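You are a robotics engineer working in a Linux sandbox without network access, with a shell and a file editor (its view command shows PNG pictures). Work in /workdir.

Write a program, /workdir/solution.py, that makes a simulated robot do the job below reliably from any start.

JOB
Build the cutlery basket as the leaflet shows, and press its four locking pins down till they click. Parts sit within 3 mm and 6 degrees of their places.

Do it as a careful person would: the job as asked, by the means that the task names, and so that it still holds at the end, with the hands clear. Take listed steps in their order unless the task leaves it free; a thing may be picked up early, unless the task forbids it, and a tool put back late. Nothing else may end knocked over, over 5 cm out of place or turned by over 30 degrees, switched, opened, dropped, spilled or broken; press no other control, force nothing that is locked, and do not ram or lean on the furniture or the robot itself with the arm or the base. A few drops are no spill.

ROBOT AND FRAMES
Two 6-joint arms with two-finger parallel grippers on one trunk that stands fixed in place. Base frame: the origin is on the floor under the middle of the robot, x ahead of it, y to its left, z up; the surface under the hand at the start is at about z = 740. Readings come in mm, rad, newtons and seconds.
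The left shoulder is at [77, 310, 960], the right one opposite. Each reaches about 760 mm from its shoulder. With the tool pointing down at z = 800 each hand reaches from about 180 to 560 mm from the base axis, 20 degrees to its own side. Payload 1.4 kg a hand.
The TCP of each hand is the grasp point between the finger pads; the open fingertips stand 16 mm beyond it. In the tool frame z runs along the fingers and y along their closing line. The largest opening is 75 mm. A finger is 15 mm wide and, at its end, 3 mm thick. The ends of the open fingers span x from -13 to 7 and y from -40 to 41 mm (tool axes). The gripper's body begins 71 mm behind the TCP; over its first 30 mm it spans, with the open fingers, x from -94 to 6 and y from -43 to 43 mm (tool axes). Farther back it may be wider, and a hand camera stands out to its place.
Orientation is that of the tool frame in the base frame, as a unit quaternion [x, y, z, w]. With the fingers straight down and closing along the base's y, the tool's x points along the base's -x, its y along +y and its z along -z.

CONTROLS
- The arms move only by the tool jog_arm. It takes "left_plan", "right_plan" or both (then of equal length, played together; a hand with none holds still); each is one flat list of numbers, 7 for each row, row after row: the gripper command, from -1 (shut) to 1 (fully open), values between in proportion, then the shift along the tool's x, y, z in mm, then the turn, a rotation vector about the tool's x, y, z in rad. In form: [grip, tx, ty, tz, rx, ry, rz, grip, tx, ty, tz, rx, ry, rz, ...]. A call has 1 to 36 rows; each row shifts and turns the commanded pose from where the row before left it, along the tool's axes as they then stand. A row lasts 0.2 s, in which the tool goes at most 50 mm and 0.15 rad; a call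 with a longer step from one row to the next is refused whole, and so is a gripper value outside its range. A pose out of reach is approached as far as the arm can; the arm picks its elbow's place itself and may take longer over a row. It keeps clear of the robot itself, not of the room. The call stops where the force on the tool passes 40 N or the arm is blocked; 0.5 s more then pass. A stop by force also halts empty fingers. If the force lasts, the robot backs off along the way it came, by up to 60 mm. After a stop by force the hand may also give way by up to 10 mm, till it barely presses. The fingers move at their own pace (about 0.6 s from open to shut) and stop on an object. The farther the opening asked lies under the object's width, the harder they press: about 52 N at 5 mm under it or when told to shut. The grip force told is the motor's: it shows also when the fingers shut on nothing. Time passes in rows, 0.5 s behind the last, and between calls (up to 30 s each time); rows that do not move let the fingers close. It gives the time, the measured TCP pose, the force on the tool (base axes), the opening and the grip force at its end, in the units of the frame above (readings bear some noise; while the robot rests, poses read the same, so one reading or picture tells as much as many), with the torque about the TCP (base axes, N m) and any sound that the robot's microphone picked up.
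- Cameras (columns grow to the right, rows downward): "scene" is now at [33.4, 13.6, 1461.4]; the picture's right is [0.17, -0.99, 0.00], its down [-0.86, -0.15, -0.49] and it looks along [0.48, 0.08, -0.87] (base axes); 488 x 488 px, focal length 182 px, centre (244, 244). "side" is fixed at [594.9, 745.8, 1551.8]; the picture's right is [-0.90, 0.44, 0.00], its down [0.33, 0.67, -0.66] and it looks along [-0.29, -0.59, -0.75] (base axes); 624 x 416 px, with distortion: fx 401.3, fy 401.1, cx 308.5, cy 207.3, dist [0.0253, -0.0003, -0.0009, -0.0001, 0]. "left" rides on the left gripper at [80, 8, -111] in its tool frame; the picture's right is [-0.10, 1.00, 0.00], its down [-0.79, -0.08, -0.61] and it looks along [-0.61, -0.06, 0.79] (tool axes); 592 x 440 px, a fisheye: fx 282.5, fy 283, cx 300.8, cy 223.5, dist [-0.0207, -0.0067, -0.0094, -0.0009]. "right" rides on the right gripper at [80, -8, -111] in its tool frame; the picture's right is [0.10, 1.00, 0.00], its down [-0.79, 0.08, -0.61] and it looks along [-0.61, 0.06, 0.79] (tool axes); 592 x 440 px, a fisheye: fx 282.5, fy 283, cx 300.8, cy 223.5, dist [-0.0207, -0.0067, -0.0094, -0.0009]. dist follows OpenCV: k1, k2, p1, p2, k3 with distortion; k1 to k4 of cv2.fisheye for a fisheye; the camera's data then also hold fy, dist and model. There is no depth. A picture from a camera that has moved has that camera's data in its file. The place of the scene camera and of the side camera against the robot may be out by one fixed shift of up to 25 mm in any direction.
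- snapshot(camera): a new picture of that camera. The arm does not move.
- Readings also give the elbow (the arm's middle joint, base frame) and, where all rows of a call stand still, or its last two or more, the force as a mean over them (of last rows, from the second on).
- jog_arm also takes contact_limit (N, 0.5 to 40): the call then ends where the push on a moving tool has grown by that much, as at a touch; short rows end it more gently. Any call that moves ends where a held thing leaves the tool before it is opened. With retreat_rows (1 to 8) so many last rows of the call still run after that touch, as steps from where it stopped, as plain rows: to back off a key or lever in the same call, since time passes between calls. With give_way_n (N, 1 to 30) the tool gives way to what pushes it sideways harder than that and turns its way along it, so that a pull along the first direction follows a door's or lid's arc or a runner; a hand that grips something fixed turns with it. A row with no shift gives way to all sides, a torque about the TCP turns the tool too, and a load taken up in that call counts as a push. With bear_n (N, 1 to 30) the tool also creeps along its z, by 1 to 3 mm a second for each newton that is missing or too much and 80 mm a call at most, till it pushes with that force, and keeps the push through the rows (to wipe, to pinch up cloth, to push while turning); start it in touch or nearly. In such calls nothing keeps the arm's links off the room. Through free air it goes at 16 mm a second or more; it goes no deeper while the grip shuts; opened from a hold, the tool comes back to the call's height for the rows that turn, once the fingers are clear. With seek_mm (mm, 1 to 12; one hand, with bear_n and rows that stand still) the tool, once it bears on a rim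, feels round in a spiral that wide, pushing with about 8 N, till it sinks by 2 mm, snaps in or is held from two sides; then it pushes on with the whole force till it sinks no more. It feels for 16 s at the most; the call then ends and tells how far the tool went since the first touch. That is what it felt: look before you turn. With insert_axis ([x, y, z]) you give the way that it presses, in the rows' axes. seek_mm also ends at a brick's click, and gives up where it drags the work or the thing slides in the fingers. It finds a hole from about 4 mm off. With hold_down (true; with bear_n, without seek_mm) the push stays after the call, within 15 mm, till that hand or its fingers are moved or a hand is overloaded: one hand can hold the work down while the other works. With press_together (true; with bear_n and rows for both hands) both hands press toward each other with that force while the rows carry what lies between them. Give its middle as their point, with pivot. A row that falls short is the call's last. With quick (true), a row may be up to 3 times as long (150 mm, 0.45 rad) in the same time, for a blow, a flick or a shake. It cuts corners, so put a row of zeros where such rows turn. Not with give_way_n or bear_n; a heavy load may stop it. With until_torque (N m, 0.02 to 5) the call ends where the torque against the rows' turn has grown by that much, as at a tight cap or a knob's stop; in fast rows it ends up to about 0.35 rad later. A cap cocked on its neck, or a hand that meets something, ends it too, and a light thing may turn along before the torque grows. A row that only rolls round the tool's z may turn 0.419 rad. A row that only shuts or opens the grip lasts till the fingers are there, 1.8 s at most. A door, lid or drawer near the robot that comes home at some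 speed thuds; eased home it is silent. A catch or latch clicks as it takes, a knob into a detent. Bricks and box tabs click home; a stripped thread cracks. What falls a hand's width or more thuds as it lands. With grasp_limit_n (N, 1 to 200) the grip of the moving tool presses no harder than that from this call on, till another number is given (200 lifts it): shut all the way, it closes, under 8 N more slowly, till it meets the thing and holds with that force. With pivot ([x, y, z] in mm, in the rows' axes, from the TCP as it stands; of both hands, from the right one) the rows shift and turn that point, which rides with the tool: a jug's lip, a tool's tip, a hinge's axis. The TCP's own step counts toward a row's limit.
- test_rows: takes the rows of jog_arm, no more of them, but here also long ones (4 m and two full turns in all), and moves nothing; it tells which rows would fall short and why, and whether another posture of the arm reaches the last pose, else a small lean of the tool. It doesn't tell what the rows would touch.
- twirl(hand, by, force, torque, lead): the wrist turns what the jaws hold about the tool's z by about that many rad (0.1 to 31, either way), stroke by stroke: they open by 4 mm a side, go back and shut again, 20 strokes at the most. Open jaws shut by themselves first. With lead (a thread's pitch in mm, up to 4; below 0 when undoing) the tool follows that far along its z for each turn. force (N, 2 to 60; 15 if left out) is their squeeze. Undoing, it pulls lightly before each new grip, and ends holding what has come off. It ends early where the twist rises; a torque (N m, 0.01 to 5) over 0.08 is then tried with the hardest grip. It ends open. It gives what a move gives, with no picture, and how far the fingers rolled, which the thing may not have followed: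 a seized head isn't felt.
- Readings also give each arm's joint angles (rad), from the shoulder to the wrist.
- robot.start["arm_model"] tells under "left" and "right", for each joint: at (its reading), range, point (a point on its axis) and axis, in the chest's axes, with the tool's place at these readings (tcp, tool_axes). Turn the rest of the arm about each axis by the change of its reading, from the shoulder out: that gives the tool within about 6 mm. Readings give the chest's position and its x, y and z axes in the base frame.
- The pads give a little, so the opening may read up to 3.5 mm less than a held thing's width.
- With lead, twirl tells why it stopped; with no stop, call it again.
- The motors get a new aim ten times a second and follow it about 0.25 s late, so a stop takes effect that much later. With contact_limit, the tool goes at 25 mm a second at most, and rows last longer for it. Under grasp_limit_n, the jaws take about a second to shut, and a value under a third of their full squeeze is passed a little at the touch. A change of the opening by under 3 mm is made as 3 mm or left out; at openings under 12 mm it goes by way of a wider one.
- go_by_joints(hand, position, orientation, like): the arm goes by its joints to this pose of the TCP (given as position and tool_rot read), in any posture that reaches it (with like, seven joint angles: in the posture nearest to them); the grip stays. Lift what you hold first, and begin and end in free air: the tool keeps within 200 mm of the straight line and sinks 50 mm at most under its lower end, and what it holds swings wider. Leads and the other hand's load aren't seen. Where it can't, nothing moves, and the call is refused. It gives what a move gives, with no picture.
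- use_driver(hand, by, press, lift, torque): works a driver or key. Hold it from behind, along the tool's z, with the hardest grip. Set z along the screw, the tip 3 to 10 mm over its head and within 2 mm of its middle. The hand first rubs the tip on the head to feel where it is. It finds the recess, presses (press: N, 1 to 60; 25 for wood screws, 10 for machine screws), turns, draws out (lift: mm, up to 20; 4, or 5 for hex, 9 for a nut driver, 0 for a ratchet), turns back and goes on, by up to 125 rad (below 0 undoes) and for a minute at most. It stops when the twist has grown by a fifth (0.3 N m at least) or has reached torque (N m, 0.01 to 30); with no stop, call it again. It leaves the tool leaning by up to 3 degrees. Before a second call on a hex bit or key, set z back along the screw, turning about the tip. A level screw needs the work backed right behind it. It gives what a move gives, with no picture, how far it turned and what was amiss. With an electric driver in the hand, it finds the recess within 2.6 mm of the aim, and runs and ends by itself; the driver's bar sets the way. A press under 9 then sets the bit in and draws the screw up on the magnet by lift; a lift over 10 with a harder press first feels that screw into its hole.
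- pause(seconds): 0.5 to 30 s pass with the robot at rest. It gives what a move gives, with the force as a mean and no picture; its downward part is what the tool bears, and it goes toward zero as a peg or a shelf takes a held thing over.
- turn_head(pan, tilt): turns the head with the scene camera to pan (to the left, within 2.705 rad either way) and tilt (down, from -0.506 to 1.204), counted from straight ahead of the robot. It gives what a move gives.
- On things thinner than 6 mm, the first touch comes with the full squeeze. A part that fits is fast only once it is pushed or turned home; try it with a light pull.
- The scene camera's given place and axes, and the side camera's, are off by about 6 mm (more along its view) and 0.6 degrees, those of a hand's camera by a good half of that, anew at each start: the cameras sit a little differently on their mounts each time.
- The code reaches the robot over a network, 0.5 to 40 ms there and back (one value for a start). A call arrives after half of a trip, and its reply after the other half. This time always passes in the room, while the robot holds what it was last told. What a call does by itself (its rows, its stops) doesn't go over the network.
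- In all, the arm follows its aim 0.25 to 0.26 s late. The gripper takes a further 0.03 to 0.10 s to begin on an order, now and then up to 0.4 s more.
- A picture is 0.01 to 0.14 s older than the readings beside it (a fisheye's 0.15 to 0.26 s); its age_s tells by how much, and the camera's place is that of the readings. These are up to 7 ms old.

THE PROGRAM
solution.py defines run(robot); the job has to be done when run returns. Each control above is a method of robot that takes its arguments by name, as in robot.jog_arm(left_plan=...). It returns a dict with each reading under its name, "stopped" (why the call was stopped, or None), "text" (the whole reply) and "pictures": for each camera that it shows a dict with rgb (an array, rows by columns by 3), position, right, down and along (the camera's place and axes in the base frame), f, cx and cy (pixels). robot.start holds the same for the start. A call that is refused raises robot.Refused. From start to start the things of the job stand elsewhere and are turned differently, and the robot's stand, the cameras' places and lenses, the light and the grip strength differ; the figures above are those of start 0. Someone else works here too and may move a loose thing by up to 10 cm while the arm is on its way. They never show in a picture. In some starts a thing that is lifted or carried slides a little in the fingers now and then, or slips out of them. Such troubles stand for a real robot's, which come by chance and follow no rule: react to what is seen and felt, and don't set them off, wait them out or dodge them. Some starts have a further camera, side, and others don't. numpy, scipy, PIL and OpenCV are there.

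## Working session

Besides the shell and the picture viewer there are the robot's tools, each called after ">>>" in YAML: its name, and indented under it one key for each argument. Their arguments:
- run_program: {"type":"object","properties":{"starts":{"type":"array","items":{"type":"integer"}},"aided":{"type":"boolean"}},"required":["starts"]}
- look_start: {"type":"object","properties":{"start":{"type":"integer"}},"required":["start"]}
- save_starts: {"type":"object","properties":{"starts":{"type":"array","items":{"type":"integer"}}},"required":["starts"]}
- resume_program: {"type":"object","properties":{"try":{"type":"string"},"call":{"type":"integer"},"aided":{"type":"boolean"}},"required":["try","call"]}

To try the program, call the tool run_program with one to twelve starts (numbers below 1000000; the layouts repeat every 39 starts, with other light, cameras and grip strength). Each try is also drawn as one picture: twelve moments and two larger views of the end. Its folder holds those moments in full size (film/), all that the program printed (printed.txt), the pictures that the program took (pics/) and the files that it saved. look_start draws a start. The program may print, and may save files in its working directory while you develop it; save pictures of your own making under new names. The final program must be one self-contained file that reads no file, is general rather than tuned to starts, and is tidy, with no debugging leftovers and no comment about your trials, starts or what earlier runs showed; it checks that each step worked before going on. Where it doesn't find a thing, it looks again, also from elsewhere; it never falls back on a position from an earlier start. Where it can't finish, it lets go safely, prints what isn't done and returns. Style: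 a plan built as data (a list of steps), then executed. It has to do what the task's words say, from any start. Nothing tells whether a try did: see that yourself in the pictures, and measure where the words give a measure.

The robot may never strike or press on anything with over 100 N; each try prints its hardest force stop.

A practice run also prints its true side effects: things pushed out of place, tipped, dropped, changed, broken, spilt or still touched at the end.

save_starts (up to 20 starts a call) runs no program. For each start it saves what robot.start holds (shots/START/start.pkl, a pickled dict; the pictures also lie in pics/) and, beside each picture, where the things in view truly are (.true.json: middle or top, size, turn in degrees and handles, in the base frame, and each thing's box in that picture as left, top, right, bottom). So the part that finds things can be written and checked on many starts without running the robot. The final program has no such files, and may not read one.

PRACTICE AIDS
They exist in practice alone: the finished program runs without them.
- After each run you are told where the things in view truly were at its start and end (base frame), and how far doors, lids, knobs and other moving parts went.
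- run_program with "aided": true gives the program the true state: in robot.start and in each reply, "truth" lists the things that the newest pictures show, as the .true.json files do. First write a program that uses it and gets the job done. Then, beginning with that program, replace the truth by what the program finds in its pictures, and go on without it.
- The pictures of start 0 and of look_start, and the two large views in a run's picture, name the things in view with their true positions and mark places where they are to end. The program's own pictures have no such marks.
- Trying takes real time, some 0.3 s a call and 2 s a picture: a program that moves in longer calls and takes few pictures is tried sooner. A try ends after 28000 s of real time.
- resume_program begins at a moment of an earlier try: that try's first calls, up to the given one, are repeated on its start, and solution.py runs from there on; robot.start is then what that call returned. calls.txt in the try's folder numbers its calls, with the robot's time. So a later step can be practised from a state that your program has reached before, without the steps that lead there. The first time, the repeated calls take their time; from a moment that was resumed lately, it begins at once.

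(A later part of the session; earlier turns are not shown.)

```bash
cd /workdir; cat src/i_work.py
```

```text
# ---------------------------------------------------------------- looking, taking and fitting

PARKED = np.array([-0.75, 0, 1.55, 1.3, 1.57, 0])
DODGES = [(0, 0), (0, 0), (1.3, 0), (-0.7, 1.1), (-0.7, -1.1), (1.1, 1.9), (-2.2, 0), (1.1, -1.9)]
SEATING_FORCE, PIN_PLAY = 6, 39
FINGERTIP = np.array([PAD_X, 0, 15.5])
PADS = at(PAD_X, 0, 6)
SLIDE_DOUBT = np.array([1.0, 0.05, 1.0, 0.002, 0.018, 0.002])
COCKED_DOUBT = np.array([2.5, 0.7, 2.5, 0.05, 0.07, 0.05])
STRAY_DOUBTS = {**dict.fromkeys((*CARRIERS, "rail"), doubts(8, 0.1, 0.0003, 0.04)),
                **dict.fromkeys(("long divider", "short divider"), doubts(4, 4, 0.08, 0.04)),
                **dict.fromkeys(("post", "pin"), doubts(4, 4, 0.18, 0.001))}


class Worker:
    """The skills of the two arms."""

    def __init__(self, robot):
        self.robot, self.world = robot, World()
        self.right, self.left = self.arms = [Arm(robot, side, self.world) for side in ("right", "left")]

    def other(self, arm):
        return self.left if arm is self.right else self.right

    def held(self, arm):
        return [thing for thing in self.world.things if thing.hand is arm]

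    def cargo(self, arm):
        return [(thing.shape, thing.own_pose) for thing in self.held(arm)]

    def obstacles(self, arm):
        return self.world.solids([arm, *self.held(arm)])

    def travel(self, arm, joints):
        if abs(joints - arm.joints).max() > 0.06:
            arm.glide(way_to(arm, joints, self.obstacles(arm), self.cargo(arm)))

    def park(self, arm):
        self.travel(arm, PARKED)

    def slacken(self, thing, amount):
        """The held thing may have slid in the fingers."""
        self.world.loosen(thing, amount * SLIDE_DOUBT, thing.hand.tool() @ PADS)

    def look(self, arm):
        """Takes a picture and fits all that it shows, the held things last."""
        world = self.world
        view = world.view_of(arm, self.robot.snapshot(camera=arm.side)["pictures"][arm.side])
        things = [thing for thing in world.things if not thing.hand and not thing.missing]
        rails = [rail for rail in world.of("rail") if rail in things and rail.base and rail.base.kind == "rail tray"]
        for thing in [thing for thing in things if not thing.base and thing.kind in STRAY_DOUBTS] + rails:
            if norm(thing.place - view.pose[:3, 3]) < 380:
                world.reconsider(view, thing, STRAY_DOUBTS[thing.kind], 0.62)
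        world.see(view, things)
        world.see(view, self.held(self.other(arm)))
        for thing in self.held(arm):
            world.reconsider(view, thing, 8 * SLIDE_DOUBT, 0.42, arm.tool() @ PADS)
            world.see(view, [thing])
            if not HANDLING[thing.kind].flat and thing.fit.points > 25 and thing.fit.support < 0.35:
                self.try_cocked(view, thing)
        return view

    def try_cocked(self, view, thing):
        """A round thing that doesn't show where it should may sit askew between the pads."""
        world, pose, cov = self.world, thing.own_pose, self.world.cov.copy()

        def backing(turn):
            cocked = PADS @ turned(turn) @ inverse(PADS) @ pose
            world.regrip(thing, cocked, adjoint(inverse(cocked) @ PADS) * COCKED_DOUBT)
            return world.backing([view], [thing]) - 0.25 * norm(turn)

        turns = combos(*[np.arange(-2, 3)] * 2) @ [0.14 * np.cross(Y, pose[:3, 2]), 0.2 * Y]
        if backing(max(turns, key=backing)) > 0.4:
            world.see(view, [thing])
        else:
            thing.own_pose, world.cov = pose, cov

    def look_at(self, arm, target, distance, **wishes):
        """A picture of a place, or None if the arm can't take one."""
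        joints = vantage(arm, np.array(target, float), self.obstacles(arm), self.cargo(arm), distance, **wishes)
        if joints is None:
            return None
        self.travel(arm, joints)
        return self.look(arm)

    def watch(self, arm, target):
        """Has the other hand's camera look at the work from the side; gives that arm in a list if it can."""
        own = unit((target - arm.camera()[:3, 3]) * [1, 1, 0])
        lower = Solids([(shape, moved(pose, -drop * Z)) for shape, pose in arm.parts() for drop in (-35, 10, 60)])
        try:
            seen = self.look_at(self.other(arm), target, 230, steepness=40 * DEG, keep_off=lower,
                                wish=lambda sights: 2 * dot(sights, own) ** 2)
        except Trouble:
            seen = None
        return [self.other(arm)] if seen else []

    def expect(self, thing):
        """The last picture must have shown the thing, or what rests on it."""
        fits = [rider.fit for rider in self.world.family(thing) if not rider.lost]
        if sum(fit.points * (fit.support - 0.38) for fit in fits) < -2:
            thing.lost = not thing.hand
            raise Trouble(f"the {thing.kind} isn't where it was")

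    def hover(self, arm, goal, points, slack, watchers=()):
        """Comes to rest at a pose that depends on what is seen there, keeping higher till the arm gets it right."""
        error = 6.0
        for _ in range(5):
            spare = np.clip(1.5 * (error - 1), 0, 8)
            arm.run_in(raised(goal(), spare), points)
            error = norm(arm.miss(raised(goal(), spare), points) * [1, 1, 0.4]).max()
            for eye in (arm, *watchers):
                self.look(eye)
            if error < slack and norm(arm.miss(raised(goal(), spare), points)).max() < 3 * slack:
                break

    def take(self, errand):
        arm, thing, way, tips = errand.arm, errand.thing, HANDLING[errand.thing.kind], FINGERTIP[None]

        def goal(height=22):
            """However a round thing is seen to lean between the fingers, the tool leans as planned."""
            tool = thing.pose @ errand.grip
            lean = 0 if way.flat else rotvec(tool[:3, :3].T @ planned[:3, :3])[1]
            return raised(tool @ PADS @ turned(lean * Y) @ inverse(PADS), height)

        arm.errand, arm.gap, giver = errand, errand.gap, thing.hand
        self.world.turn_over(thing, errand.turn)
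        planned = thing.pose @ errand.grip
        if not giver:
            self.park(self.other(arm))
        self.travel(arm, arm.joints_for(goal(HOVER + 15))[0])
        self.world.loosen(thing, doubts(0.5, 0.2, 0.003 if way.flat else 0.025, 0.003) * (1 if thing.base else 2))
        self.look(arm)
        self.expect(thing)
        thing.misses.append(goal(0))
        self.hover(arm, goal, tips, np.clip((errand.gap - errand.width) / 7, 0.9, 1.8))
        self.expect(thing)
        arm.run_in(goal(), tips, 22)
        if norm(arm.miss(goal(0), tips)).max() > 6.5:
            raise Trouble(f"the fingers don't get round the {thing.kind}")
        arm.grip(0)
        if not arm.pinches():
            raise Trouble(f"the fingers have missed the {thing.kind}")
        thing.haunts = [thing.haunts[0] if giver else seat_of(thing), errand.seat]
        thing.misses.pop()
        self.world.hand_over(thing, arm, np.zeros(6))
        self.centre(thing, errand.grip)
        if giver:
            giver.grip(giver.errand.gap)
            giver.slide(giver.tool() @ at(z=-45))
        else:
            self.lift(arm, way.lift, () if thing.haunts[0].base else (8, 16, 32))

    def centre(self, thing, grip):
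        """The pads have set the thing straight between them."""
        pose, flat = thing.own_pose, HANDLING[thing.kind].flat
        axis = pose[:3, :3] @ (grip[:3, 1] if flat else Z)
        turn = np.cross(axis, Y if flat else unit(axis * [1, 0, 1]))
        pivot = at(*apply(pose @ grip, (PAD_X, 0, 6)))
        pose = moved(pivot @ turned(turn) @ inverse(pivot) @ pose, -pivot[1, 3] * Y)
        spread = adjoint(inverse(pose) @ pivot) * [1.0, 0.3, 0.7, 0.012, 0.025, 0.012]
        self.world.regrip(thing, pose, spread * (4 if thing.kind == "basket" else 1))

    def lift(self, arm, height, reaches):
        """Goes up, and aside by one of the reaches where something overhangs."""
        shifts = np.vstack([0 * X] + [reach * spins(8)[:, :3, 0] for reach in reaches])
        heights = np.append(np.linspace(5, 35, 7), np.linspace(36, height, 6))
        steps = np.outer(heights, Z) + np.minimum(heights / 20, 1)[:, None] * shifts[:, None]
        paths, margins = arm.joints_for(moved(arm.tool(), steps))
        gaps = clearance(arm, paths, arm.opening, self.obstacles(arm), self.cargo(arm))
        costs = (np.maximum(9 - gaps, 0) ** 2).mean(1) + 0.3 * norm(shifts) + 100 * (margins.min(1) < 0.02)
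        arm.glide(paths[costs.argmin()], 20)

    def carry(self, arm, thing, seat, gap):
        """Brings the held thing over a seat; gives the turn in which it will sit there."""
        way = HANDLING[thing.kind]
        turn, _ = Stances(arm, seat.pose, way.upright_turns, inverse(thing.own_pose)[None], [gap], seat.depth + HOVER,
                          self.world.solids([*self.arms, thing])).best(0)
        if turn is None:
            raise Trouble(f"the {arm.side} arm can't reach the seat of the {thing.kind}")
        turn = way.upright_turns[turn]
        self.park(self.other(arm))
        self.travel(arm, arm.joints_for(moved(seat.pose @ turn @ inverse(thing.own_pose), (seat.depth + HOVER) * Z))[0])
        if not arm.pinches():
            raise Trouble(f"the {thing.kind} has slipped out")
        self.slacken(thing, 1.5)
        self.look(arm)
        if seat.base:
            self.expect(seat.base)
        return turn

    def set_down(self, arm, thing, seat, gap):
        """Puts the held basket down on the table, without much care for its place."""
        turn = self.carry(arm, thing, Seat(None, seat.pose), gap)
        arm.slide(moved(seat.pose @ turn @ arm.errand.grip, -3 * Z), 8)
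        landed = at(*thing.place[:2], TABLE, yaw_of(thing.pose))
        arm.grip(gap)
        self.world.put(thing, landed, doubts(5, 0.2, 0.0005, 0.03))
        thing.haunts = []
        arm.rise(HOVER + 15)
        self.look(arm)
        self.expect(thing)

    def fit_in(self, arm, thing, seat, gap):
        """Slides the held thing into a seat, trying a little to each side where it meets the rim."""
        way, turn = HANDLING[thing.kind], self.carry(arm, thing, seat, gap)

        def goal(height, dodge=(0, 0)):
            return moved(seat.pose @ turn @ inverse(thing.own_pose), (*dodge, height))

        def points():
            return apply(thing.own_pose, way.points) if seat.catch else PADS[None, :3, 3]

        def watch():
            return self.watch(arm, apply(goal(seat.depth), points()).mean(0) + (30 if seat.proud else 10) * Z)

        def sinks(depth):
            arm.push(3, points().mean(0))
            self.slacken(thing, 0.5)
            if seat.base:
                self.world.loosen(seat.base, doubts(0.6, 0.05, 0.0003, 0.003))
            for eye in [arm] + watchers:
                self.look(eye)
            return -arm.miss(goal(seat.depth - depth), points())[:, 2].min() < 2.5

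        def slides():
            arm.push(0, points().mean(0), rests=0)
            arm.slide(goal(seat.depth - 20), 10)
            return sinks(16)

        watchers = watch() if seat.proud else []
        for attempt, dodge in enumerate(DODGES):
            self.hover(arm, lambda: goal(seat.depth + 6, dodge), points(), 0.9, watchers if seat.proud else ())
            if seat.catch and not watchers and (attempt or self.world.doubt(thing, seat.base, way.points)[:2].max() > 0.7):
                watchers = watch()
            arm.run_in(goal(seat.depth + 1, dodge), points(), 1 + seat.catch)
            if sinks(seat.catch) and (not seat.proud or slides()) or not seat.catch:
                break
            arm.rise(seat.depth + 20 + arm.miss(goal(0), points())[:, 2].max())
            self.slacken(thing, 1.5)
            for eye in watchers:
                self.look(eye)
        else:
            raise Trouble(f"the {thing.kind} won't go in")
        arm.heard = ""
        try:
            if seat.proud:
                arm.push(0, points().mean(0), rests=0)
                arm.slide(goal(seat.depth - PIN_PLAY), 10)
            if seat.catch:
                arm.push(SEATING_FORCE if seat.proud else 3, points().mean(0), rests=0)
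                arm.slide(goal(-1), 10)
                arm.push(SEATING_FORCE, points().mean(0))
            arm.push(0, points().mean(0))
        finally:
            thing.locked = "snap" in arm.heard
            self.let_go(arm, thing, seat, turn, gap)
        for eye in watchers + [arm]:
            self.look(eye)
        self.expect(thing)
        if not seat.catch:
            self.look_across(arm, thing)

    def let_go(self, arm, thing, seat, turn, gap):
        """A seat that has caught a thing tells its place better than the hand does."""
        if seat.catch:
            height = seat.misfit(thing)[:, 2].mean() - seat.proud
            self.world.put(thing, moved(seat.pose @ turn, np.clip(height, -seat.proud, seat.depth) * Z), doubts(0.4, 2.5, 0.012, 0.003), seat.base)
            self.world.loosen(seat.base, doubts(1.5, 0.05, 0.0003, 0.006))
        else:
            self.world.hand_over(thing, None, doubts(3, 3, 0.1, 0.001))
        thing.haunts = []
        arm.grip(gap)
        arm.rise(HOVER)

    def look_across(self, arm, thing):
        """A look from the side tells how a loose post or pin leans."""
        self.world.loosen(thing, doubts(1, 1, 0.06, 0.001))
        if self.look_at(arm, thing.place, 210, steepness=50 * DEG, wish=lambda sights: 6 * (sights[:, :2] @ thing.pose[:2, 2]) ** 2):
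            self.expect(thing)

    def pass_on(self, arm, thing, seat, gap):
        """Holds a thing up, and has the other hand take it from there."""
        self.carry(arm, thing, seat, gap)
        if not self.transfer([thing], seat.onward):
            raise Trouble(f"the {seat.taker.side} hand can't take the {thing.kind} over")

    def deliver(self, errand, seat):
        skill = self.pass_on if seat.taker else self.set_down if errand.thing.kind == "basket" else self.fit_in
        skill(errand.arm, errand.thing, seat, errand.gap)

    def transfer(self, things, seats, limit=np.inf):
        """Takes one of the things to one of the seats; tells whether a hand can do that at a cost under the limit."""
        idle = [arm for arm in self.arms if not self.held(arm)]
        errand = best_errand(self.world, idle, things, seats, limit) if things and seats else None
        if errand:
            self.take(errand)
            self.deliver(errand, errand.seat)
        return bool(errand)

    def press_stance(self, thing, place):
        """The arm and the tool's pose to press on a place; leaning fingers skid ahead, so they start short of it."""
        tilts = np.array([0, -12, 12, -24, 24, -36, 36]) * DEG
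        grips = np.array([moved(pinch(0 * Z, tilt, FINGERTIP[2]), 6 * abs(tilt) * Z) for tilt in tilts])
        options = []
        for arm in self.arms:
            stances = Stances(arm, at(*place), spins(12), grips, 0 * tilts, HOVER, self.world.solids([*self.arms, thing]))
            for grip in range(len(grips)):
                turn, cost = stances.best(grip)
                options.append((cost + 0.4 * grip, arm, stances.poses[grip, turn or 0]))
        cost, *stance = min(options, key=lambda option: option[0])
        if cost == np.inf:
            raise Trouble(f"no hand can press on the {thing.kind}")
        return stance

    def press(self, thing, seat, end, forces):
        """Presses one end of a thing down its seat with the shut fingertips, harder and harder till it snaps."""
        spot, tip = HANDLING[thing.kind].spots[end], FINGERTIP
        arm, pose = self.press_stance(thing, apply(thing.pose, spot))
        stance = moved(pose, -apply(thing.pose, spot))

        def goal(height):
            return moved(stance, apply(thing.pose, spot) + height * Z)

        self.park(self.other(arm))
        arm.gap = 40
        self.travel(arm, arm.joints_for(goal(HOVER))[0])
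        self.world.loosen(thing, doubts(0.3, 0.5 + seat.misfit(thing)[end, 2] / 8, 0.015, 0.001))
        self.look(arm)
        thing.haunts = [seat]
        self.expect(thing)
        arm.grip(0)
        for _ in range(3):
            arm.run_in(goal(8), tip[None])
            if norm(arm.miss(goal(8), tip)) < 2:
                break
        arm.run_in(goal(2), tip[None], 5)
        arm.heard, forces, sunk, travel = "", list(forces), 0.0, max(seat.misfit(thing)[end, 2], 0)
        while forces and "snap" not in arm.heard:
            arm.push(forces[0], tip, rests=0)
            arm.slide(goal(-min(sunk + 14, travel + 2)), 4)
            *aside, depth = arm.miss(goal(0), tip)
            if np.hypot(*aside) > 15 or depth > travel + 10:
                break
            forces, sunk = forces[int(depth < sunk + 3):], max(depth, sunk)
        thing.locked |= "snap" in arm.heard
        thing.own_pose = moved(thing.pose, -(travel if thing.locked else min(sunk, travel)) * Z)
        self.world.loosen(thing, doubts(0.3, 2 if thing.locked else 2 + travel / 4, 0.012, 0.003))
        self.world.loosen(thing.root, doubts(1, 0.05, 0.0003, 0.004))
        arm.push(0, tip, rests=0)
        arm.rise(HOVER + arm.miss(goal(0), tip)[2])
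        arm.grip(40)
        self.look(arm)
        self.expect(thing)
        thing.haunts = []
```

```bash
cd /workdir; cat src/j_job.py
```

```text
# ---------------------------------------------------------------- the job

LOOKS = {"right": [(330, -350), (500, -350), (500, -50), (350, -50)], "left": [(330, 300), (500, 300), (450, 100)]}
NEAR_EDGE, FAR_EDGE, SHIFT_REACH = (200, -650), (800, 600), 104
PIN_PROUD = 10.0
PRESS_FORCES = (9, 14, 19, 24, 30)
COST_LIMITS = (14, 20, np.inf)


def slab(top):
    """Stands for whatever may lie on the table unseen."""
    shape = Shape(DARK)
    shape.solid((0, -900, 700), (1200, 900, top))
    return shape, np.eye(4)


def fallen_top(kind):
    """How high a fallen thing may reach; a flat one can come to stand on the basket."""
    return 880 if kind in FACES else 822


class Job(Worker):
    """The steps of the job.  Each does only what is still missing, so it can be tried again."""

    def __init__(self, robot):
        super().__init__(robot)
        self.dice, self.setbacks, self.views = np.random.default_rng(0), 0, []
        self.basket = self.rail_tray = None

    def scan(self, arm, targets, distance, unseen, **wishes):
        """Pictures of places on the table; after a setback they are taken from elsewhere."""
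        if len(targets):
            self.park(self.other(arm))
        self.world.fixtures += unseen
        try:
            astray = self.dice.normal(size=(len(targets), 2)) * 25 * min(self.setbacks, 2)
            views = [self.look_at(arm, (*target, TABLE + 20), distance, **wishes) for target in targets + astray]
        finally:
            del self.world.fixtures[1:]
        return [view for view in views if view]

    def survey(self):
        world = self.world
        world.forget()
        unseen = [slab(850)] + [(SHAPES["leaflet"], at(530, y, TABLE) @ turned(LEAFLET_LEAN * Y)) for y in (-200, 200)]
        for arm in self.arms:
            arm.reset_aim()
        self.views = [view for arm in self.arms for view in self.scan(arm, LOOKS[arm.side], 330, unseen)]
        for kind in GUESSES:
            thing = world.add(kind, np.eye(4), np.ones(6))
            if not discover(world, self.views, thing):
                raise Trouble(f"the {kind} isn't found")
            if kind == "long divider":
                tray = self.add_tray("divider tray", thing, -CLIP_ROWS[1], doubts(1.5, 0.1, 0.0003, 0.01))
                for y in np.delete(CLIP_ROWS, 1):
                    world.add("long divider" if y < 0 else "short divider", tray.pose @ at(0, y, TRAY_FLOOR),
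                              doubts(1.5, 0.3, 0.02, 0.01), tray)
                self.settle_rows(tray)
            if kind == "rail":
                self.rail_tray = tray = self.add_tray("rail tray", thing, 0, doubts(2, 0.1, 0.0003, 0.02))
                for x in RACK_HOLES:
                    world.add("pin", tray.pose @ at(x, PIN_RACK_Y, 8), doubts(0.7, 0.5, 0.03, 0.001), tray)
            world.study(self.views, world.things[world.things.index(thing):])
        if min(world.backing([view], world.things) for view in self.views) < 0.4 - 0.08 * self.setbacks:
            raise Trouble("the pictures of the table don't agree")
        self.basket = world.of("basket")[0]
        for _ in range(4):
            world.add("post", self.rail_tray.pose @ at(25, 50), np.ones(6)).lost = True

    def add_tray(self, kind, part, y, sigmas):
        tray = self.world.add(kind, part.pose @ at(0, y, -TRAY_FLOOR), sigmas, part)
        part.base, tray.base = tray, None
        return tray

    def settle_rows(self, tray):
        """The divider that was found may be either of the two yellow ones."""
        options, scores = [tray.pose @ at(0, y) for y in CLIP_ROWS[1:4]], []
        for pose in options:
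            self.world.put(tray, pose, doubts(3, 0.1, 0.0003, 0.015))
            scores.append(self.world.backing(self.views, self.world.family(tray)))
        self.world.put(tray, options[np.argmax(scores)], doubts(4, 0.1, 0.0003, 0.02))
        for divider in self.world.family(tray):
            self.world.loosen(divider, doubts(1.2, 0, 0.015, 0.008))

    def known(self):
        return self.world.placed(self.arms)

    def lost(self, kind):
        return [thing for thing in self.world.of(kind) if thing.lost]

    def count_posts(self):
        """Finds the posts: those in the rack, then those that lie or stand about."""
        world, tray = self.world, self.rail_tray
        views = self.scan(self.right, apply(tray.pose, [(-50, 60, 0), (70, 60, 0)])[:, :2], 250, [slab(822)])
        for seat in self.free(self.rack_seats(), "post"):
            score, pose = try_shape(views + self.views[:4], SHAPES["post"], seat.pose, POST_DOUBT, Solids(self.known()))
            for post in self.lost("post")[:int(score > 0.48 and norm(pose[:3, 3] - seat.pose[:3, 3]) < 5)]:
                world.put(post, seat.pose, doubts(0.7, 0.3, 0.01, 0.001), tray)
                post.lost = False
        for view in views:
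            world.see(view, [post for post in world.of("post") if not post.lost])
        self.search("post", tray.place[:2] + (25, 50), (215, 170), views)

    def search(self, kind, middle, reach, views):
        """Looks for the lost parts of a kind round a place, and looks again where it is in doubt."""
        reach = np.add(reach, 50 * min(self.setbacks, 3))
        low, high = np.maximum(middle - reach, NEAR_EDGE), np.minimum(middle + reach, FAR_EDGE)
        targets = low + (high - low) * [(0.15, 0.28), (0.15, 0.8), (0.5, 0.8), (0.82, 0.8), (0.82, 0.28)]
        for bar, steepness in ((0.75, 90), (0.68, 65), (0.55, 90)):
            lost = self.lost(kind)
            if not lost:
                return
            for arm, own in ((self.right, targets[:, 1] < 150), (self.left, targets[:, 1] >= 150)):
                views = views + self.scan(arm, targets[own], 250, [slab(fallen_top(kind))], steepness=steepness * DEG)
            found = FINDERS[kind](kind, views, low, high, self.known())[:len(lost) + 1]
            for thing, (score, pose) in zip(lost, found):
                if score > bar:
                    self.world.put(thing, pose, doubts(2, 2.5, 0.05, 0.02 * (kind in FACES)))
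                    thing.lost, thing.haunts, thing.misses = False, [], []
            targets = np.array([pose[:2, 3] for score, pose in found if score <= bar] or [middle])
        if self.lost(kind):
            raise Trouble(f"a {kind} isn't found")

    def rack_seats(self):
        return [Seat(self.rail_tray, at(x, POST_RACK_Y, POST_RACK_HIGH + SHOULDER_AT), SPIGOT, 7) for x in RACK_HOLES]

    def stages(self, kind):
        """Places to change the grip.  A flat thing is held up between the arms; a post or pin
        is leant on the rail or the pin rack, or laid down in the open."""
        tray, solids = self.rail_tray, self.world.solids(self.arms)
        if kind in FACES:
            return [Seat(None, at(x, 0, 900, yaw * DEG) @ turned(-taker.outward * lean * DEG * X), taker=taker)
                    for taker in self.arms for x, yaw, lean in combos((400,), (-40, -20, 0, 20, 40), (30,)) if kind != "rail"]
        if kind == "post":
            leaning = [at(x, 80, 25.5) @ turned(-64 * DEG * X) for x in RACK_HOLES]
            leaning += [at(-112, y, 25.5) @ turned(-64 * DEG * Y) for y in (-62, 62)]
            lying, headings = at(z=POST_RADIUS) @ turned(90 * DEG * Y), spins(8)[:4]
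        else:
            feet = [at(x, -108, 7, 90 * DEG) for x in (-50, 0, 50)] + [at(-159, PIN_RACK_Y, 7), at(159, PIN_RACK_Y, 7, np.pi)]
            leaning = [foot @ turned(55.5 * DEG * Y) for foot in feet]
            lying, headings = at(-60, 0, PIN_RADIUS) @ turned(84.7 * DEG * Y), spins(8)
        stages = [Seat(tray, pose) for pose in leaning if all(
            norm(thing.place - (tray.pose @ pose)[:3, 3]) > 32 for thing in self.world.of(kind))]
        spots = tray.place * [1, 1, 0] + combos(np.arange(-110, 140, 12), np.arange(190, 520, 12), [TABLE])
        room = np.minimum(solids.distance(spots + 12 * Z), 90) - abs(spots[:, 1]) / 20
        return stages + [Seat(None, at(*spots[room.argmax()]) @ heading @ lying) for heading in headings if room.max() > 35]

    def seats(self, kind):
        """The basket's seats for a kind of part, those farthest from the robot first."""
        basket, top = self.basket, BASKET_HIGH + 2 * SHOULDER_AT
        return sorted({
            "long divider": [Seat(basket, at(0, y, FLOOR), BASKET_HIGH - FLOOR, 9) for y in LONG_SLOTS],
            "short divider": [Seat(basket, at(x, 0, FLOOR, np.pi / 2), BASKET_HIGH - FLOOR, 9) for x in SHORT_SLOTS],
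            "post": [Seat(basket, at(*corner, BASKET_HIGH + SHOULDER_AT), SPIGOT, 7) for corner in CORNERS],
            "rail": [Seat(basket, at(z=top), SPIGOT, 7)],
            "pin": [Seat(basket, at(*corner, top + RAIL_HIGH + HEAD_HIGH - PIN_LONG + PIN_PROUD),
                         PIN_LONG - HEAD_HIGH - PIN_PROUD - 1.5, 8, PIN_PROUD) for corner in CORNERS],
        }[kind], key=lambda seat: -seat.pose[0, 3])

    def free(self, seats, kind):
        return [seat for seat in seats if not any(map(seat.holds, self.world.of(kind)))]

    def spare(self, seats, kind):
        return [thing for thing in self.world.of(kind) if not any(seat.holds(thing) for seat in seats)]

    def fill(self, things, seats, limits):
        """Takes one of the things to a seat, or puts it down where it can be gripped better; tells whether it could."""
        kind, stages = things[0].kind, []
        for limit in limits:
            if self.transfer(things, seats[:1], limit) or self.transfer(things, seats[1:], limit):
                return True
            if not stages:
                stages = self.stages(kind)
                for stage in stages:
                    onward = best_errand(self.world, [stage.taker] if stage.taker else self.arms, [Thing(kind, stage.pose, None, None)], seats[:2], 18)
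                    stage.toll, stage.onward = onward.cost / 2 if onward else np.inf, seats
            if self.transfer(things, [stage for stage in stages if stage.toll < limit], 0.9 * limit):
                return True
        return False

    def gather_posts(self, count, limits):
        """Stands loose posts in the rack till it holds so many, or none of them can be taken at these costs."""
        rack = self.rack_seats()
        for _ in range(6):
            loose = self.spare(rack, "post")
            if len(loose) <= 4 - count or not self.fill(loose, self.free(rack, "post"), limits):
                return

    def building_sites(self):
        """Places for the basket, the handiest first; None stands for where it is."""
        basket = self.basket
        front = min(apply(tray.pose, np.insert(combos((-1, 1), (-1, 1)) * TRAY_HALF, 2, 0, axis=1))[:, 0].min()
                    for tray in self.world.of("rail tray", "divider tray"))
        sites = np.array([at(x, y, TABLE, yaw) for x, y, yaw in combos(
            np.arange(320, 560, 15), basket.place[1] + np.arange(-75, 76, 15), np.arange(-60, 120, 15) * DEG)])
        rim = apply(sites, basket.shape.edges[np.isclose(basket.shape.edges[:, 2], 0.7), :3][::2] + 6 * Z)
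        sites, rim = (each[rim[..., 0].min(1) > max(front - 10, 225)] for each in (sites, rim))
        sites = sites[self.world.solids([*self.arms, basket]).distance(rim).min(1) > 12]
        sites = np.vstack([[basket.pose], sites[np.argsort(sites[:, 0, 3])][:250]])
        turns = wrap(np.arctan2(sites[:, 1, 0], sites[:, 0, 0]) - yaw_of(basket.pose), np.pi)
        costs = 1.0 + norm(sites[:, :3, 3] - basket.place) / 200 + abs(turns)
        costs[0] = -1.0
        for post in self.spare(self.rack_seats(), "post"):
            gaps = norm(np.maximum(abs(apply(inverse(sites), [post.place])[:, 0, :2]) - BASKET_HALF, 0))
            costs += np.maximum(110 - gaps, 0) / 12
        for kind in ("long divider", "short divider", "rail", "pin"):
            way, starts = HANDLING[kind], np.array([thing.pose for thing in self.world.of(kind)])
            picks = [way.costs + reach_costs(arm, way, starts, way.lift).max(0) for arm in self.arms]
            for seat in self.seats(kind):
                costs += np.min([(pick + reach_costs(arm, way, sites @ seat.offset, seat.depth + HOVER)).min(1)
                                 for arm, pick in zip(self.arms, picks)], 0)
        return [sites[i] if i else None for i in np.argsort(costs)[:8]]

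    def bring_basket(self):
        for site in self.building_sites():
            if site is None or self.transfer([self.basket], [Seat(None, site)]):
                return

    def install(self, kind, count):
        """Fits parts of a kind till the basket holds so many."""
        seats = self.seats(kind)
        for _ in range(5):
            free, spare = self.free(seats, kind), self.spare(seats, kind)
            if len(seats) - len(free) >= count:
                return self.settle(kind) if kind != "pin" else None
            if not spare:
                self.world.of(kind)[self.setbacks % len(seats)].lost = True
                raise Trouble(f"a {kind} is missing")
            spare = [thing for thing in spare if kind in FACES and not thing.base] or spare
            if not self.fill(spare, free, COST_LIMITS):
                spare[self.setbacks % len(spare)].lost = True
                raise Trouble(f"no hand can take a {kind} to its seat")
        raise Trouble(f"the {kind} doesn't stay in its seat")

    def seated(self, kind):
        return [(thing, seat) for seat in self.seats(kind) for thing in self.world.of(kind) if seat.holds(thing)]

    def settle(self, kind):
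        """Presses down what stands too high."""
        for thing, seat in self.seated(kind):
            for _ in range(3):
                heights = seat.misfit(thing)[:, 2]
                if heights.max() < 2.5 + self.setbacks:
                    break
                self.press(thing, seat, heights.argmax(), PRESS_FORCES[:2 + self.setbacks])
            else:
                raise Trouble(f"the {kind} doesn't go right down")

    def lock_pins(self, count):
        """Presses pins down till so many have clicked."""
        for pin, seat in self.seated("pin")[:count]:
            if not pin.locked:
                self.press(pin, seat, 0, PRESS_FORCES)
                pin.locked |= pin.fit.used and seat.misfit(pin)[0, 2] < 1 and self.setbacks > 2
                if not pin.locked:
                    raise Trouble("a pin hasn't clicked")

    def inspect(self):
        """Looks at the finished basket from both sides."""
        for arm in self.arms:
            self.park(self.other(arm))
            self.look_at(arm, self.basket.place + 100 * Z, 280, steepness=65 * DEG)
        for kind, count in PARTS[:-1]:
            if self.free(self.seats(kind), kind):
                raise Trouble(f"a {kind} is out of its seat")
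        self.install(*PARTS[-1])
        self.lock_pins(4)

    def withdraw(self):
        for arm in self.arms:
            self.park(arm)

    def look_round(self, thing, haunts):
        """Pictures from above and aslant of the places where a lost thing has been."""
        places = [thing.place[:2]]
        for seat in haunts:
            if min(norm(seat.pose[:2, 3] - place) for place in places) > 80:
                places.append(seat.pose[:2, 3])
        top = max(apply(rider.pose, rider.shape.balls()[:, :3])[:, 2].max() for rider in self.world.family(thing.root))
        unseen, views = [slab(fallen_top(thing.kind) if thing.haunts else max(822, top + 15))], []
        for arm in sorted(self.arms, key=lambda arm: 300 * len(self.held(arm)) - arm.outward * thing.place[1]):
            for steepness in (90, 55) if len(views) < 2 else ():
                views += self.scan(arm, np.array(places), 300 if thing.root.kind in CARRIERS else 250, unseen, steepness=steepness * DEG)
        if not views:
            raise Trouble(f"no camera can look for the {thing.kind}")
        return views

    def find_again(self, thing):
        """Looks for a lost thing where it has been, and then round about."""
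        world, root, haunts = self.world, thing.root, thing.haunts or [seat_of(thing)]
        views = self.look_round(thing, haunts)
        if root is not thing and world.backing(views, [root]) < 0.45:
            sweep(world, views, root, seat_of(root), SHIFT_REACH)
        reaches = (0,) if thing.kind in FINDERS else (0, SHIFT_REACH)
        if any(sweep(world, views, thing, seat, reach) for reach in reaches for seat in haunts):
            thing.lost, thing.haunts = False, []
        elif thing.kind in FINDERS:
            places = np.array([thing.place[:2]] + [seat.pose[:2, 3] for seat in haunts])
            self.search(thing.kind, places.mean(0), np.ptp(places, axis=0) / 2 + SHIFT_REACH + 20, views)
        else:
            raise Trouble(f"the {thing.kind} is lost")
        for view in views:
            world.see(view, world.family(thing.root))

    def recover(self):
        """Frees the arms, finds what is lost, and fits or puts back what a hand still holds."""
        for arm in self.arms:
            for thing in self.held(arm):
                if not arm.pinches():
                    self.world.hand_over(thing, None, np.zeros(6))
                    thing.lost = True
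            if not self.held(arm):
                arm.grip(max(arm.gap, 32))
            for least in (12, 6, 6):
                if clearance(arm, arm.joints, arm.gap, self.world.solids(self.arms + self.held(arm)), self.cargo(arm)) < least:
                    arm.rise(40)
            arm.reset_aim()
        if self.setbacks > 1:
            self.world.mistrust()
        for thing in self.world.things:
            if thing.lost:
                self.find_again(thing)
        for arm in self.arms:
            for thing in self.held(arm):
                self.deliver(arm.errand, arm.errand.seat if self.setbacks < 3 else thing.haunts[0])

    def attempt(self, step, *arguments):
        """Tries a step till it has worked; tells whether it has."""
        for self.setbacks in range(7):
            try:
                self.world.daring = min(self.setbacks, 3)
                if self.setbacks:
                    self.recover()
                step(self, *arguments)
                return True
            except (Trouble, self.robot.Refused) as trouble:
                print(f"Setback: {trouble}")
        return False

    def give_up(self):
        """Lowers what a hand still holds till it rests, lets go and withdraws."""
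        for arm in self.arms:
            for thing in self.held(arm):
                for _ in range(60):
                    goal = moved(arm.tool(), -8 * Z)
                    arm.slide(goal)
                    if norm(arm.miss(goal, FINGERTIP)) > 5:
                        break
                self.world.hand_over(thing, None, np.zeros(6))
                arm.grip(40)
                arm.rise(50)
        self.withdraw()


PARTS = (("long divider", 2), ("short divider", 3), ("post", 4), ("rail", 1), ("pin", 4))
PLAN = [
    ("find the basket, the trays and their parts", Job.survey),
    ("find the posts", Job.count_posts),
    *((f"rack post {count} if it is easy to take", Job.gather_posts, count, COST_LIMITS[:2]) for count in range(1, 5)),
    ("bring the basket within reach", Job.bring_basket),
    *((f"rack post {count}", Job.gather_posts, count, COST_LIMITS) for count in range(1, 5)),
    *((f"fit {kind} {count} of {total}", Job.install, kind, count) for kind, total in PARTS for count in range(1, total + 1)),
    *((f"press pin {count} of 4 till it clicks", Job.lock_pins, count) for count in range(1, 5)),
    ("check the basket", Job.inspect),
    ("take the hands away", Job.withdraw),
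]


def run(robot):
    job = Job(robot)
    for done, (_, *step) in enumerate(PLAN):
        if not job.attempt(*step):
            print("Not done: " + "; ".join(text for text, *_ in PLAN[done:]))
            job.attempt(Job.give_up)
            return
    print("The basket is built and its four pins are locked.")
```

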